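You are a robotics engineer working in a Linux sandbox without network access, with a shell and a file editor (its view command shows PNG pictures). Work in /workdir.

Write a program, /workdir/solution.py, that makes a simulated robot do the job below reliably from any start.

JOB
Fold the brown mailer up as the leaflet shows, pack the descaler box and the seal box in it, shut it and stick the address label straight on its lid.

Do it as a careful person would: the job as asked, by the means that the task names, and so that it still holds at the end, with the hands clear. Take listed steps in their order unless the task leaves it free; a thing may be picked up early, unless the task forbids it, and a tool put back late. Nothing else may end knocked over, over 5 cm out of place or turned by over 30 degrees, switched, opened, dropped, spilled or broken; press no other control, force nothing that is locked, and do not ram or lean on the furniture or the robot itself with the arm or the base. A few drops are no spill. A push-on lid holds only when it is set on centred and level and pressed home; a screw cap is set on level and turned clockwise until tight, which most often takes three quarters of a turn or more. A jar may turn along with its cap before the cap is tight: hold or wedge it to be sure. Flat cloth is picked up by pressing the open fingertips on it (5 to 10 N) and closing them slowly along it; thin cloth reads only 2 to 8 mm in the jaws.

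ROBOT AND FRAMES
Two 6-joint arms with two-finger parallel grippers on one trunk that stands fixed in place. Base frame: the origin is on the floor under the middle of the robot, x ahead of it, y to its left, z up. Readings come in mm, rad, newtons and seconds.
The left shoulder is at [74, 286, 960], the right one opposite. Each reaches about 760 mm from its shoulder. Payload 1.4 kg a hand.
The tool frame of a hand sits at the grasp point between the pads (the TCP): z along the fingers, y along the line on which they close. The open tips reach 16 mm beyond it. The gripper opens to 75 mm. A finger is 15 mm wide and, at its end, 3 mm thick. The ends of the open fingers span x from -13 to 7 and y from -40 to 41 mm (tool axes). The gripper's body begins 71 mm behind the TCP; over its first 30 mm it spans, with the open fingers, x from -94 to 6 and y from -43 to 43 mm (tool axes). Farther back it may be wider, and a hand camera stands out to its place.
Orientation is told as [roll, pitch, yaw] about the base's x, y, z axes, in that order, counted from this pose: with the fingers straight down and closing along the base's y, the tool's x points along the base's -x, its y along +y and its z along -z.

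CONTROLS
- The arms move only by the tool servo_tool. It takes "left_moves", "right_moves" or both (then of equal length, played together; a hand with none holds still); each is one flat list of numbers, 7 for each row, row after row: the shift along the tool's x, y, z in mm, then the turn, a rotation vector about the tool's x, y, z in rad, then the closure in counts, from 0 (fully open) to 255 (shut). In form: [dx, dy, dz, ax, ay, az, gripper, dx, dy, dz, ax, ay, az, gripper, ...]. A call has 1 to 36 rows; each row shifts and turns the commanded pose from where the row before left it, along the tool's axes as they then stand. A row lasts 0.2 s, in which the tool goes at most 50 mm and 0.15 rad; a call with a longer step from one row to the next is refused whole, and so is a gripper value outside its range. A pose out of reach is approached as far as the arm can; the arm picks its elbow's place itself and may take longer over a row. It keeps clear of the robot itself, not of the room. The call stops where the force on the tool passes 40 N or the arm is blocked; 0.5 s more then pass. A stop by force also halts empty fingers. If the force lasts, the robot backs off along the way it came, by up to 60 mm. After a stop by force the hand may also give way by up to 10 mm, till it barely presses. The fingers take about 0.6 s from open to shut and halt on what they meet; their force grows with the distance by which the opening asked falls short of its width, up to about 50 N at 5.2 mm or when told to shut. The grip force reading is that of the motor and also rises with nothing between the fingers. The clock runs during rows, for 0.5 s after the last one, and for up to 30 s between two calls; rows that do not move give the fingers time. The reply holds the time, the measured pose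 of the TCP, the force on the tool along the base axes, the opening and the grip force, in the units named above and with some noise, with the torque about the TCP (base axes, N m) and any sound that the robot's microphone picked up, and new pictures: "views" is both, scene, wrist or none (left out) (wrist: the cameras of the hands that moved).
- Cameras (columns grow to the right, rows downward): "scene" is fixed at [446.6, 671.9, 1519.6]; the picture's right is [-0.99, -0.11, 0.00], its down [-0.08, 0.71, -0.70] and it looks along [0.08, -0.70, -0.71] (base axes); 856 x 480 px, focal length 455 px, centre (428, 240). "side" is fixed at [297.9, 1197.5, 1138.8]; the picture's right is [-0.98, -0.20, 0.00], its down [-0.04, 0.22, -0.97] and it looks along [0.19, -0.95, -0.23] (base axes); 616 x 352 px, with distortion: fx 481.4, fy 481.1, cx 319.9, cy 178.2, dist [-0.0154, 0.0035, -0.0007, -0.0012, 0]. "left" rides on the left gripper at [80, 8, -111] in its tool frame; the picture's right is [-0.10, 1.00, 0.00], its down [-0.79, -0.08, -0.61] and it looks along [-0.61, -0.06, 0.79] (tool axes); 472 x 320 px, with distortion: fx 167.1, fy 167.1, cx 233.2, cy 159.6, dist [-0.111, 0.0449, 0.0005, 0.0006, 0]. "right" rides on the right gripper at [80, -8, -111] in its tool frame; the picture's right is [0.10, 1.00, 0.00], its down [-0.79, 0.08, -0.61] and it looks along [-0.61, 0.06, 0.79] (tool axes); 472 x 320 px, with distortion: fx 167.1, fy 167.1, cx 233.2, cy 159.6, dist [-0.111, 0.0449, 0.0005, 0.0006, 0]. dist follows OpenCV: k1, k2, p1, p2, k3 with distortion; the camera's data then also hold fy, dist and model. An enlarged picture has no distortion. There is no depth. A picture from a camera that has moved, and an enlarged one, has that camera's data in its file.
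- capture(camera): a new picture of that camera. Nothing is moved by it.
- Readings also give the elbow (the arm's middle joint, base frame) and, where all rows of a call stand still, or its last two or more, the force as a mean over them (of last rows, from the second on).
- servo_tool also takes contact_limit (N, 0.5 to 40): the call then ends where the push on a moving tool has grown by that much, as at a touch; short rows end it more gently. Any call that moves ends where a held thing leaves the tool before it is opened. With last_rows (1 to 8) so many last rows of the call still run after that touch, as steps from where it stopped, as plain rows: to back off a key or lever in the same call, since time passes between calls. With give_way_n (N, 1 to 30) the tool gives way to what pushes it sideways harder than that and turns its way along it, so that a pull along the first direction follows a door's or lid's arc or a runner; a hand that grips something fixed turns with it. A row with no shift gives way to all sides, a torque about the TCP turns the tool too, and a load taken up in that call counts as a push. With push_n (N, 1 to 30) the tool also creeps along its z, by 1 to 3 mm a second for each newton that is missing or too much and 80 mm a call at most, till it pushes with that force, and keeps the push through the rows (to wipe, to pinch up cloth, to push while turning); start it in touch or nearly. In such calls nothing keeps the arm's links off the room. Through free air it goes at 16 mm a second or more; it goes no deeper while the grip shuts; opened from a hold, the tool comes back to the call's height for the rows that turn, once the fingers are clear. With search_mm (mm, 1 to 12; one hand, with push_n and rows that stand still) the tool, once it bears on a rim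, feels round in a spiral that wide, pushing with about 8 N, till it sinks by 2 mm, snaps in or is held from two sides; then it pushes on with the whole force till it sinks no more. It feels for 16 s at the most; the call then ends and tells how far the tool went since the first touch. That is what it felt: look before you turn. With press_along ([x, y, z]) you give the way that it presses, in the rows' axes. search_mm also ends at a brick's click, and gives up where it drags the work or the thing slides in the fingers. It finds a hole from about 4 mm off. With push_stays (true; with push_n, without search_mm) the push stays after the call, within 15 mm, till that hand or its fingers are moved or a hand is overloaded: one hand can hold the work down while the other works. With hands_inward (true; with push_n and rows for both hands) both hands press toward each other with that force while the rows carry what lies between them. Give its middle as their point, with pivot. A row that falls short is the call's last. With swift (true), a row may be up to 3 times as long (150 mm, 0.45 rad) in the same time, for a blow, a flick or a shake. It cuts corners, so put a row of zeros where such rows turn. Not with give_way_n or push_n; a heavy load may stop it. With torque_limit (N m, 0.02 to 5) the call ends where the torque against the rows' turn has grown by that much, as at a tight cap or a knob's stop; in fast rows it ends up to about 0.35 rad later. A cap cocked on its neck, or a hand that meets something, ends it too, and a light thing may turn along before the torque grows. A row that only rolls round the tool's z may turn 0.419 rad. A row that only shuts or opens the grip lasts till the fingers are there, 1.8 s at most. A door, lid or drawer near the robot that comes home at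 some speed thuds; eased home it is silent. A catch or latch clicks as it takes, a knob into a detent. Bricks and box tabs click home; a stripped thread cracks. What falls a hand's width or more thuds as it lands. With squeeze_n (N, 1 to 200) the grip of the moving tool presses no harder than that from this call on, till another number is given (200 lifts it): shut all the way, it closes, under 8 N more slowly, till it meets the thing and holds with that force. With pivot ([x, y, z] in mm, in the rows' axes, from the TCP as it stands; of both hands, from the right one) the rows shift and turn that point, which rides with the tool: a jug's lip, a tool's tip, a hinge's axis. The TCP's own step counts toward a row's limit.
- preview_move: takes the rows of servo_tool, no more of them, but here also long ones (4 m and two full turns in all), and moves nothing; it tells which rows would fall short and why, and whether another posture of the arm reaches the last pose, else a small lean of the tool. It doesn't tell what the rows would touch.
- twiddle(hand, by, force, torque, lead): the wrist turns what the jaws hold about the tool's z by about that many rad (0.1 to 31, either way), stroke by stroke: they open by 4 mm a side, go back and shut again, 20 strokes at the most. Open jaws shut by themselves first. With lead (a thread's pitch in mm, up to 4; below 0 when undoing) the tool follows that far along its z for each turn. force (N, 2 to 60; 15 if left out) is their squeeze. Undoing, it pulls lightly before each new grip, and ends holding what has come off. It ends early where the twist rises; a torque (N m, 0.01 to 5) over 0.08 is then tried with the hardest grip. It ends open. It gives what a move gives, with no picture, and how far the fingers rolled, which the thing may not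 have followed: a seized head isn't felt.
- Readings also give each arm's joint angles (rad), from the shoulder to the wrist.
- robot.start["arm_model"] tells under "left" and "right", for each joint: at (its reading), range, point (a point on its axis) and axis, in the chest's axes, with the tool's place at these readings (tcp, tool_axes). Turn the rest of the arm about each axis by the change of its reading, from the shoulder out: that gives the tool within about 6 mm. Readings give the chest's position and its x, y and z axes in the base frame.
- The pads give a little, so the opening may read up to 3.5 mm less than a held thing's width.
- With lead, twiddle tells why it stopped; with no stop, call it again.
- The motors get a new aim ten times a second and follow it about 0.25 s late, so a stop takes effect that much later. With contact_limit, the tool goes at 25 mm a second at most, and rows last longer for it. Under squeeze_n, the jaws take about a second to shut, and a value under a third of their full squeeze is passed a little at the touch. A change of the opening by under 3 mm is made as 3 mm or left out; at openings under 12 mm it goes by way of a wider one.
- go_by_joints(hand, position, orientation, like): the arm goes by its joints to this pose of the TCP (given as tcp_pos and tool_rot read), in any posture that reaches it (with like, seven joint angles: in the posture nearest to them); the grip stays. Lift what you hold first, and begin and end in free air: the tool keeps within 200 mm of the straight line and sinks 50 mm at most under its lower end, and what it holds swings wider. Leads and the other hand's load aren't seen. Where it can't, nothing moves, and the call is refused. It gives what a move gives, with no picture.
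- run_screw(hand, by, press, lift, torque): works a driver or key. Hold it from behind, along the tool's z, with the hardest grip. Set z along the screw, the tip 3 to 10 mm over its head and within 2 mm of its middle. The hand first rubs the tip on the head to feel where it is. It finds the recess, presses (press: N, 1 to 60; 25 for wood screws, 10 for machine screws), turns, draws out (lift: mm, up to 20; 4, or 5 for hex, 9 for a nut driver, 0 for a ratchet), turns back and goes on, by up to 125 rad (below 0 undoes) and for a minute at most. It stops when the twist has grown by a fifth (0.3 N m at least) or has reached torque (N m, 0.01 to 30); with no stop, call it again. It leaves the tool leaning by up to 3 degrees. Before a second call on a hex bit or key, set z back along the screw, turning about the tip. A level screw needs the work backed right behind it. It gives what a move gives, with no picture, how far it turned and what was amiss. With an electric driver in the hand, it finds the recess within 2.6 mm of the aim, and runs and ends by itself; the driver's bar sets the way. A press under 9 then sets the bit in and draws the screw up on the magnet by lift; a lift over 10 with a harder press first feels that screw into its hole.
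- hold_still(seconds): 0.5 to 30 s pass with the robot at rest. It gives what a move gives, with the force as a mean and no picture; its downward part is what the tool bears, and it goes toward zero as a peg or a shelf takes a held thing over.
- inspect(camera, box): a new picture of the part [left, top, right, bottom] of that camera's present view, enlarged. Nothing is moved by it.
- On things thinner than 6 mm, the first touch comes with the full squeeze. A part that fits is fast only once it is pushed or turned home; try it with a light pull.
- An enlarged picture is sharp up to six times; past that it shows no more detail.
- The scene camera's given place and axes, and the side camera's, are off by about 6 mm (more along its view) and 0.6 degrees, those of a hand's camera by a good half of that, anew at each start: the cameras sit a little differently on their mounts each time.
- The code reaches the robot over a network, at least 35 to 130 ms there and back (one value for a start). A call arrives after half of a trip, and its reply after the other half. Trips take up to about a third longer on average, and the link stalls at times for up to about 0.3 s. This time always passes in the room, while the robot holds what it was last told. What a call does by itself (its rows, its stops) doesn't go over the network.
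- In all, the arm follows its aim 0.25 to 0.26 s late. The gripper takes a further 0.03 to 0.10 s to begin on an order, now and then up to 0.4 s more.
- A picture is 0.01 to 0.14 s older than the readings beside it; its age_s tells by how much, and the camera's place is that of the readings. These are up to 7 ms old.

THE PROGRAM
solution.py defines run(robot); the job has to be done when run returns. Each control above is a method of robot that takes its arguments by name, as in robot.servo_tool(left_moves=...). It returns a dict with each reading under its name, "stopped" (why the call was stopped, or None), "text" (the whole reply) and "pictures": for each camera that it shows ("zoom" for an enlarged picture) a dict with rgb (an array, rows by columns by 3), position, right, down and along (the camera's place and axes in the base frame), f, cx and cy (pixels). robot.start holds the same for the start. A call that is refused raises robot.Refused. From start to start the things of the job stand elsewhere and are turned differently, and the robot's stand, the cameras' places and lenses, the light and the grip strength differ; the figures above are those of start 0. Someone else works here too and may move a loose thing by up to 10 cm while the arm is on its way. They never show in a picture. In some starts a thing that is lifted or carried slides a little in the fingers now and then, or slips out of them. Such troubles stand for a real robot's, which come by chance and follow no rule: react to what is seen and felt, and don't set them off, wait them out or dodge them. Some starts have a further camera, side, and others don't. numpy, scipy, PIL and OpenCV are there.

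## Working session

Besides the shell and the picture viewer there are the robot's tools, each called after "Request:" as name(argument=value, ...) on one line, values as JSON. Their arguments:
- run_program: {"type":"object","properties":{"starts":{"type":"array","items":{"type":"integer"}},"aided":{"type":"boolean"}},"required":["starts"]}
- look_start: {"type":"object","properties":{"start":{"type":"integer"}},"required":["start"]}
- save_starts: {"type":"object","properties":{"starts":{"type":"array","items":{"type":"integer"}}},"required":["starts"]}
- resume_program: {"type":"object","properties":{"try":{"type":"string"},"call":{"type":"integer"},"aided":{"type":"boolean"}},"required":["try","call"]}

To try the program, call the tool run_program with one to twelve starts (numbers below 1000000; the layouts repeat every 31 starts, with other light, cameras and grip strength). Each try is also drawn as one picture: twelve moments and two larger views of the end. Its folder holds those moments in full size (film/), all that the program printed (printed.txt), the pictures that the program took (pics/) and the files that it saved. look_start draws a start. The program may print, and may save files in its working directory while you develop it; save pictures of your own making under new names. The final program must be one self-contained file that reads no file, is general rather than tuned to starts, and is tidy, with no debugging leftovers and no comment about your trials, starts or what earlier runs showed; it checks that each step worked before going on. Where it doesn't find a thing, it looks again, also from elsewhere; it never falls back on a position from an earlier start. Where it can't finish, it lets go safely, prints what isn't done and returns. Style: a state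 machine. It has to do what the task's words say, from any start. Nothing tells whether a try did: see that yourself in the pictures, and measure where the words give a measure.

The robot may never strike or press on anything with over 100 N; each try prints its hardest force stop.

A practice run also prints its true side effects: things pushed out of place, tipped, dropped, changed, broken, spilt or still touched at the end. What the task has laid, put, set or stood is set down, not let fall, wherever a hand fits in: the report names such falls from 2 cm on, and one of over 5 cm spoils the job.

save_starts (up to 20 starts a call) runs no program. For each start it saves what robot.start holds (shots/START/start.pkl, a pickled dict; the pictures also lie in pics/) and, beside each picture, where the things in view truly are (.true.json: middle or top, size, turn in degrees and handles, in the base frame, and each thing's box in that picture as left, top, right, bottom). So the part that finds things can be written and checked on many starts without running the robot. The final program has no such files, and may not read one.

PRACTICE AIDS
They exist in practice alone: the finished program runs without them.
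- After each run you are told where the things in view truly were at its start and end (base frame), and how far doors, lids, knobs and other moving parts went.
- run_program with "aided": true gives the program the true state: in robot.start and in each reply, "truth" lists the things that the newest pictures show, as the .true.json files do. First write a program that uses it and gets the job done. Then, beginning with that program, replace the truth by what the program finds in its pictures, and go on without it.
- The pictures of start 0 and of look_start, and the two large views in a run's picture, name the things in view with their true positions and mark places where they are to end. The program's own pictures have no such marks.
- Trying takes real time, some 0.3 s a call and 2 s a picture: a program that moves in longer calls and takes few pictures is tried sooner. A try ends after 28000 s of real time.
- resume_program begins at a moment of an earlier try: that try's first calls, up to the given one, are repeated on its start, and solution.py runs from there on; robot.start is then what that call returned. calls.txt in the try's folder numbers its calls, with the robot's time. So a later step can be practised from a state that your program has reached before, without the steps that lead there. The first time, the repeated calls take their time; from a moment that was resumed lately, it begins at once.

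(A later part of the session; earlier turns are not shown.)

```bash
cd /workdir && wc -l src/*.py && cat src/geometry.py src/arms.py
```

```text
  305 src/arms.py
  221 src/cameras.py
   67 src/dev.py
   71 src/geometry.py
  376 src/job.py
   71 src/mailer.py
  190 src/seeing.py
  205 src/skills.py
 1506 total
import cv2
import numpy as np
from scipy.ndimage import gaussian_filter1d, map_coordinates
from scipy.optimize import least_squares
from scipy.spatial.transform import Rotation

# ---------------------------------------------------------------- geometry (mm, N; degrees where named so)

TABLE = 740.0
X, Y, Z = np.eye(3)


def vec(*values):
    return np.array(values, float)


def unit(v):
    return np.asarray(v, float) / np.linalg.norm(v)


def rotation(vector):
    return cv2.Rodrigues(np.array(vector, float))[0]


def rotation_vector(matrix):
    return Rotation.from_matrix(matrix).as_rotvec()


def about(axis, degrees):
    return rotation(unit(axis) * np.radians(degrees))


def polar(degrees):
    return np.cos(np.radians(degrees)), np.sin(np.radians(degrees))


def wrap(degrees, period=360.0):
    return (degrees + period / 2) % period - period / 2


def tool_axes(fingers, flat_side):
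    """Axes of a hand whose fingers point one way and whose flat (camera) side faces another."""
    z = unit(fingers)
    x = unit(flat_side - z * (z @ flat_side))
    return np.column_stack([x, np.cross(z, x), z])


class Frame:
    """A place on the table: an origin, turned about the vertical by yaw degrees."""

    def __init__(self, x, y, yaw, z=TABLE):
        self.origin, self.yaw, self.axes = vec(x, y, z), float(yaw), about(Z, yaw)

    def __call__(self, *point):
        return self.origin + np.asarray(point if len(point) == 3 else point[0], float) @ self.axes.T

    def local(self, point):
        return (point - self.origin) @ self.axes

    def moved(self, dx, dy, turn):
        return Frame(self.origin[0] + dx, self.origin[1] + dy, self.yaw + turn, self.origin[2])

    def raised(self, height, pivot=(0, 0, 0), turn=np.eye(3)):
        """This place lifted off the table, and tilted about one of its points by a turn in its own axes."""
        other = Frame(0, 0, self.yaw)
        other.origin, other.axes = self(pivot - turn @ pivot) + height * Z, self.axes @ turn
        return other


class Trouble(Exception):
    """A step did not go as it should."""
from geometry import *

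# ---------------------------------------------------------------- the arms

SHOULDER = {"left": vec(60, 300, 960), "right": vec(60, -300, 960)}
UPPER_ARM, FOREARM, WRIST, HAND, HAND_OFFSET, ELBOW_BEND = 264.0, 252.3, 74.0, 166.5, 43.3, 0.2402
JOINT_LOW = vec(-2.583, -1.536, 0.49, -1.536, 0.035, -2.059)
JOINT_HIGH = vec(2.583, 2.059, 3.054, 1.536, 3.107, 2.059)
SERVO_GIVE = 1e-3 / vec(80, 80, 80, 10, 10, 10)  # rad per N mm, seen in the readings
LINK_GIVE = 1e-3 * np.radians([0.05, 0.03, 0.02, 0.55, 0.8, 0.6])  # rad per N mm, not seen in them
JOINT_PLAY = np.radians([0.12, 0.03, 0, 0, 0.03, 0.05])
MOST_STRAIN = 96.0  # an aim much farther than this from the tool counts as a blocked arm
BLOCKED = 4.5  # N, more than the joints' friction explains
OPEN = 75.0
TIP = vec(0, 0, 16)


def arm_points(side, q):
    """Tool position and axes, and the shoulder, elbow and two wrist points, at these joint angles."""
    out = vec(np.cos(q[0]), np.sin(q[0]), 0)
    across = vec(-out[1], out[0], 0)

    def link(angle):
        return np.sin(angle) * out + np.cos(angle) * Z

    pitch = q[1] + q[2] + q[3]
    shoulder = SHOULDER[side] + 20 * out
    elbow = shoulder + UPPER_ARM * link(q[1])
    wrist = elbow + FOREARM * link(q[1] + q[2] - ELBOW_BEND)
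    knuckle = wrist + WRIST * link(pitch)
    z = link(pitch) * np.sin(q[4]) - across * np.cos(q[4])
    y0 = link(pitch) * np.cos(q[4]) + across * np.sin(q[4])
    x0 = link(pitch + np.pi / 2)
    x, y = x0 * np.cos(q[5]) + y0 * np.sin(q[5]), y0 * np.cos(q[5]) - x0 * np.sin(q[5])
    return knuckle + HAND * z + HAND_OFFSET * x, np.array([x, y, z]).T, (shoulder, elbow, wrist, knuckle)


def arm_joints(side, position, axes, straightest=0.0):
    """Joint angles that put the tool there; for a pose too far away the elbow is as straight as is allowed."""
    x, z = axes[:, 0], axes[:, 2]
    knuckle = position - HAND * z - HAND_OFFSET * x - SHOULDER[side]
    heading = np.arctan2(knuckle[1], knuckle[0])
    out = vec(np.cos(heading), np.sin(heading), 0)
    across = vec(-out[1], out[0], 0)
    pitch = np.arctan2(z @ out, z[2]) % (2 * np.pi)
    swing = np.arccos(np.clip(-z @ across, -1, 1))
    r, h = knuckle @ out - 20 - WRIST * np.sin(pitch), knuckle[2] - WRIST * np.cos(pitch)
    elbow = np.arccos(np.clip((r * r + h * h - UPPER_ARM**2 - FOREARM**2) / (2 * UPPER_ARM * FOREARM), -1, np.cos(straightest)))
    lift = np.arctan2(r, h) - np.arctan2(FOREARM * np.sin(elbow), UPPER_ARM + FOREARM * np.cos(elbow))
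    x0 = np.cos(pitch) * out - np.sin(pitch) * Z
    y0 = (np.sin(pitch) * out + np.cos(pitch) * Z) * np.cos(swing) + across * np.sin(swing)
    return vec(heading, lift, elbow + ELBOW_BEND, pitch - lift - elbow - ELBOW_BEND, swing, np.arctan2(x @ y0, x @ x0))


def joint_room(q):
    return min((q - JOINT_LOW).min(), (JOINT_HIGH - q).min())


def jacobian(side, q, at):
    """Motion (shift over turn) of a point of the tool for each joint."""
    position, axes, (shoulder, elbow, wrist, knuckle) = arm_points(side, q)
    across = vec(-np.sin(q[0]), np.cos(q[0]), 0)
    spin = np.array([Z, across, across, across, np.cross(knuckle - wrist, across) / WRIST, axes[:, 2]])
    levers = position + axes @ at - np.array([SHOULDER[side], shoulder, elbow, wrist, knuckle, knuckle])
    return np.vstack([np.cross(spin, levers).T, spin.T])


def sag(side, q):
    """How far the hand's weight bends the wrist."""
    return LINK_GIVE * vec(0, 0, 0, 1, 1, 0) * jacobian(side, q, vec(-30, 0, -120))[2] * -8.8


def arm_spheres(side, q, gap):
    """Rows of x, y, z, radius that cover an arm."""
    position, axes, (shoulder, elbow, wrist, knuckle) = arm_points(side, q)
    back = np.cross(knuckle - wrist, vec(-np.sin(q[0]), np.cos(q[0]), 0)) / WRIST
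    rods = [(shoulder, elbow, 42, 7), (elbow, wrist, 40, 8), (wrist, knuckle, 34, 3),
            (knuckle + 25 * back, knuckle + 60 * back, 32, 2), (wrist + 25 * back, wrist + 55 * back, 28, 2)]
    hand = [((-43, 0, -180), (-43, 0, -100), 30, 4), ((0, 0, -118), (70, 0, -118), 12, 4), ((87, 0, -118),) * 2 + (22, 1)]
    hand += [((-82, y, -78), (-8, y, -78), 17, 4) for y in (-28, 0, 28)]
    for s in (-1, 1):
        y = s * gap / 2
        hand += [((-88, y + s * 13, -58), (-6, y + s * 13, -58), 15, 5), ((-50, y + s * 9, -40), (-4, y + s * 9, -36), 12, 3),
                 ((-22, y + s * 6, -16), (-2, y + s * 6, -16), 10, 2), ((-6, y + s * 3, -2), (0, y + s, 10), 8, 2)]
    rods += [(position + axes @ a, position + axes @ b, r, n) for a, b, r, n in hand]
    return np.vstack([np.c_[np.linspace(a, b, n), np.full(n, r)] for a, b, r, n in rods])


def gap_between(a, b):
    return (np.linalg.norm(a[:, None, :3] - b[None, :, :3], axis=2) - a[:, None, 3] - b[None, :, 3]).min()


def gap_to_trunk(spheres):
    s = spheres[5:]
    return (np.hypot(np.maximum(s[:, 0] - 178, 0), np.maximum(abs(s[:, 2] - 850) - 50, 0)) - s[:, 3]).min()


class Goal:
    """Where a point of the tool is to be, how the tool is turned, its opening, and the force it exerts there."""

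    def __init__(self, point, axes, gap=0.0, at=TIP, force=(0, 0, 0)):
        self.point, self.axes, self.gap = np.array(point, float), axes, float(gap)
        self.at, self.force = np.array(at, float), np.array(force, float)

    @property
    def position(self):
        return self.point - self.axes @ self.at

    def but(self, **changes):
        return Goal(**{**vars(self), **changes})

    def shifted(self, shift, **changes):
        return self.but(point=self.point + shift, **changes)

    def held_at(self, at):
        return self.but(point=self.position + self.axes @ at, at=at)

    def turned(self, centre, turn, **changes):
        return self.but(point=centre + turn @ (self.point - centre), axes=turn @ self.axes).but(**changes)

    def carried(self, start, end, **changes):
        """This goal, moved along with a thing from one frame to another."""
        return self.but(point=end(start.local(self.point)), axes=end.axes @ start.axes.T @ self.axes, **changes)

    def toward(self, other, t):
        start = self.held_at(other.at)
        return other.but(point=start.point + t * (other.point - start.point), force=start.force + t * (other.force - start.force),
                         axes=start.axes @ rotation(t * rotation_vector(start.axes.T @ other.axes)))


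class Arm:
    """One arm: its readings, its present aim, and how its true pose differs from the read one."""

    holding = False

    def __init__(self, side, reply):
        self.side = side
        self.errors = np.zeros(17)  # joint zeros, shift and tilt of the shoulder, shift and turn of the camera
        self.read(reply)
        self.resync()

    def read(self, reply):
        axes = Rotation.from_euler("xyz", reply[self.side + "_tool_rot"]).as_matrix() * [-1, 1, -1]
        self.joints = arm_joints(self.side, vec(*reply[self.side + "_tcp_pos"]), axes)
        self.gap = reply[self.side + "_finger_gap"]

    def resync(self):
        self.aim, self.trim = self.joints.copy(), np.zeros(6)
        self.goal = Goal(*self.pose(), gap=getattr(self, "goal", self).gap, at=np.zeros(3))

    def bent(self, joints):
        strain = self.aim - joints
        return joints + sag(self.side, joints) - strain * LINK_GIVE / SERVO_GIVE - JOINT_PLAY * np.tanh(strain / 0.003)

    def pose_at(self, bent, errors):
        position, axes, _ = arm_points(self.side, bent + errors[:6])
        tilt, base = rotation([*errors[9:11], 0]), SHOULDER[self.side]
        return base + errors[6:9] + tilt @ (position - base), tilt @ axes

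    def pose(self):
        return self.pose_at(self.bent(self.joints), self.errors)

    def point(self, at=TIP):
        position, axes = self.pose()
        return position + axes @ at

    def joints_for(self, goal):
        tilt, base = rotation([*self.errors[9:11], 0]), SHOULDER[self.side]
        q = arm_joints(self.side, base + (goal.position - base - self.errors[6:9]) @ tilt, tilt.T @ goal.axes, 0.29) - self.errors[:6]
        return q - sag(self.side, q)

    def aim_for(self, goal):
        q = self.joints_for(goal)
        lever = jacobian(self.side, q, goal.at)[:3]
        torques = goal.force @ lever
        strain = np.linalg.norm(lever @ (SERVO_GIVE * torques))
        aim = q + (SERVO_GIVE + LINK_GIVE) * torques * MOST_STRAIN / max(strain, MOST_STRAIN) + self.trim
        return np.clip(aim, JOINT_LOW + 0.01, JOINT_HIGH - 0.01)

    def goal_at(self, joints, **rest):
        return Goal(*self.pose_at(joints + sag(self.side, joints), self.errors), at=np.zeros(3), **rest)

    def reaches(self, goal):
        """Whether the arm comes at least near to a goal."""
        joints = self.joints_for(goal)
        return joint_room(joints) > -0.15 and np.linalg.norm(self.goal_at(joints).position - goal.position) < 20

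    def push(self):
        """The force that the tool exerts, reckoned from how far the joints stay behind their aim."""
        weight = 1 / vec(1, 1.5, 1.5, 0.25, 0.15, 0.15)
        lever = jacobian(self.side, self.joints, self.goal.at)[:3].T
        return np.linalg.lstsq(lever * weight[:, None], (self.aim - self.joints) / SERVO_GIVE * weight, rcond=None)[0]

    def miss(self, pressed=()):
        """Shift and turn from the true pose to the goal, without the shift along the directions pressed."""
        position, axes = self.pose()
        shift = self.goal.point - position - axes @ self.goal.at
        for direction in pressed:
            shift -= unit(direction) * (shift @ unit(direction))
        return np.r_[shift, rotation_vector(self.goal.axes @ axes.T)]

    def correct(self, pressed=(), gain=1.0):
        weight = vec(1, 1, 1, 150, 150, 150)
        motion = jacobian(self.side, self.joints, self.goal.at) * weight[:, None]
        change = np.linalg.solve(motion.T @ motion + 25.0**2 * np.eye(6), motion.T @ (weight * self.miss(pressed)))
        limit = vec(0.04, 0.04, 0.05, 0.15, 0.15, 0.1)
        self.trim = np.clip(self.trim + gain * change, -limit, limit)


class Hands:
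    """Moves both arms, in true coordinates."""

    def __init__(self, robot):
        self.robot, self.heard = robot, ""
        self.arms = {side: Arm(side, robot.start) for side in SHOULDER}

    def __getitem__(self, side):
        return self.arms[side]

    def take(self, reply):
        for arm in self.arms.values():
            arm.read(reply)
        self.heard += reply.get("heard") or ""
        return reply

    def move(self, speed=150.0, turn=35.0, dwell=0, options=None, **paths):
        """Each hand named goes straight from goal to goal; speed in mm and turn in degrees a second."""
        paths = {side: path if isinstance(path, list) else [path] for side, path in paths.items()}
        steps = {side: [] for side in paths}
        last = {side: self[side].goal for side in paths}
        for k in range(max(map(len, paths.values()))):
            goals = {side: path[min(k, len(path) - 1)] for side, path in paths.items()}
            seconds = 0.01
            for side, goal in goals.items():
                a, b = (arm_points(side, self[side].aim_for(g)) for g in (last[side], goal))
                seconds = max(seconds, np.linalg.norm(a[0] - b[0]) / speed,
                              np.degrees(np.linalg.norm(rotation_vector(a[1].T @ b[1]))) / turn)
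            count = int(np.ceil(seconds / 0.2))
            for side, goal in goals.items():
                steps[side] += [last[side].toward(goal, (i + 1) / count) for i in range(count)]
            last = goals
        self.play({side: goals + goals[-1:] * dwell for side, goals in steps.items()}, options or {})

    def play(self, steps, options, retries=2):
        rows = []
        aims = {side: self[side].aim for side in steps}
        for goals in (dict(zip(steps, row)) for row in zip(*steps.values())):
            targets = {side: self[side].aim_for(goal) for side, goal in goals.items()}
            legs = {}
            for side in steps:
                if not self[side].reaches(goals[side]):
                    raise Trouble(f"the {side} hand cannot reach {goals[side].point.round()}")
                (p0, r0, _), (p1, r1, _) = arm_points(side, aims[side]), arm_points(side, targets[side])
                legs[side] = (p1 - p0) @ r0, rotation_vector(r0.T @ r1)
            count = int(max(max(np.linalg.norm(shift) / 49, np.linalg.norm(turn) / 0.148) for shift, turn in legs.values())) + 1
            for i in range(count):
                rows.append({side: ([*(shift @ rotation(turn * i / count) / count), *(turn / count),
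                                     round(255 * (1 - np.clip(goals[side].gap / OPEN, 0, 1)))],
                                    aims[side] + (targets[side] - aims[side]) * (i + 1) / count, goals[side])
                             for side, (shift, turn) in legs.items()})
                rows[-1]["whole"] = i == count - 1
            aims = targets
        while rows:
            size = max(i for i, row in enumerate(rows[:36]) if row["whole"]) + 1
            batch, rows = rows[:size], rows[size:]
            moves = {side + "_moves": [float(v) for row in batch for v in row[side][0]] for side in steps}
            reply = self.take(self.robot.servo_tool(views="none", **moves, **options))
            for side in steps:
                _, self[side].aim, self[side].goal = batch[-1][side]
            short = [key for key in reply if "out of reach" in key]
            if reply["stopped"] or short:
                for side in steps:
                    self[side].resync()
                if "left the tool" in (reply["stopped"] or "") and not any(self[side].holding for side in steps) and retries:
                    return self.play({side: goals[-2:] for side, goals in steps.items()}, options, retries - 1)
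                raise Trouble(f"a move was cut short: {reply['stopped'] or reply[short[0]]}")

    def settle(self, side, pressed=(), within=0.7, tries=4):
        """Corrects the aim until the hand is at its goal, other than along the directions it presses."""
        arm = self[side]
        for _ in range(tries):
            miss, trim = arm.miss(pressed), arm.trim
            if np.linalg.norm(miss[:3]) < within and np.linalg.norm(miss[3:]) < 0.02:
                break
            arm.correct(pressed)
            self.move(dwell=1, **{side: arm.goal})
            if (arm.push() - arm.goal.force) @ unit(miss[:3]) > BLOCKED:
                arm.trim = trim
                self.move(**{side: arm.goal})
                break

    def track(self, side, goals, pressed=(), speed=60.0):
        """Follows the goals one by one, correcting the aim on the way."""
        for goal in goals:
            self.move(speed=speed, **{side: goal})
            self[side].correct(pressed(goal) if callable(pressed) else pressed, gain=0.6)

    def press(self, dwell=1, **forces):
        """Each hand named exerts a force from where it now is."""
        for side in forces:
            self[side].trim = np.zeros(6)
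        self.move(speed=80, dwell=dwell, **{side: self[side].goal.but(point=self[side].point(self[side].goal.at), force=force) for side, force in forces.items()})

    def wait(self, seconds=0.5):
        self.take(self.robot.hold_still(seconds=seconds))
```

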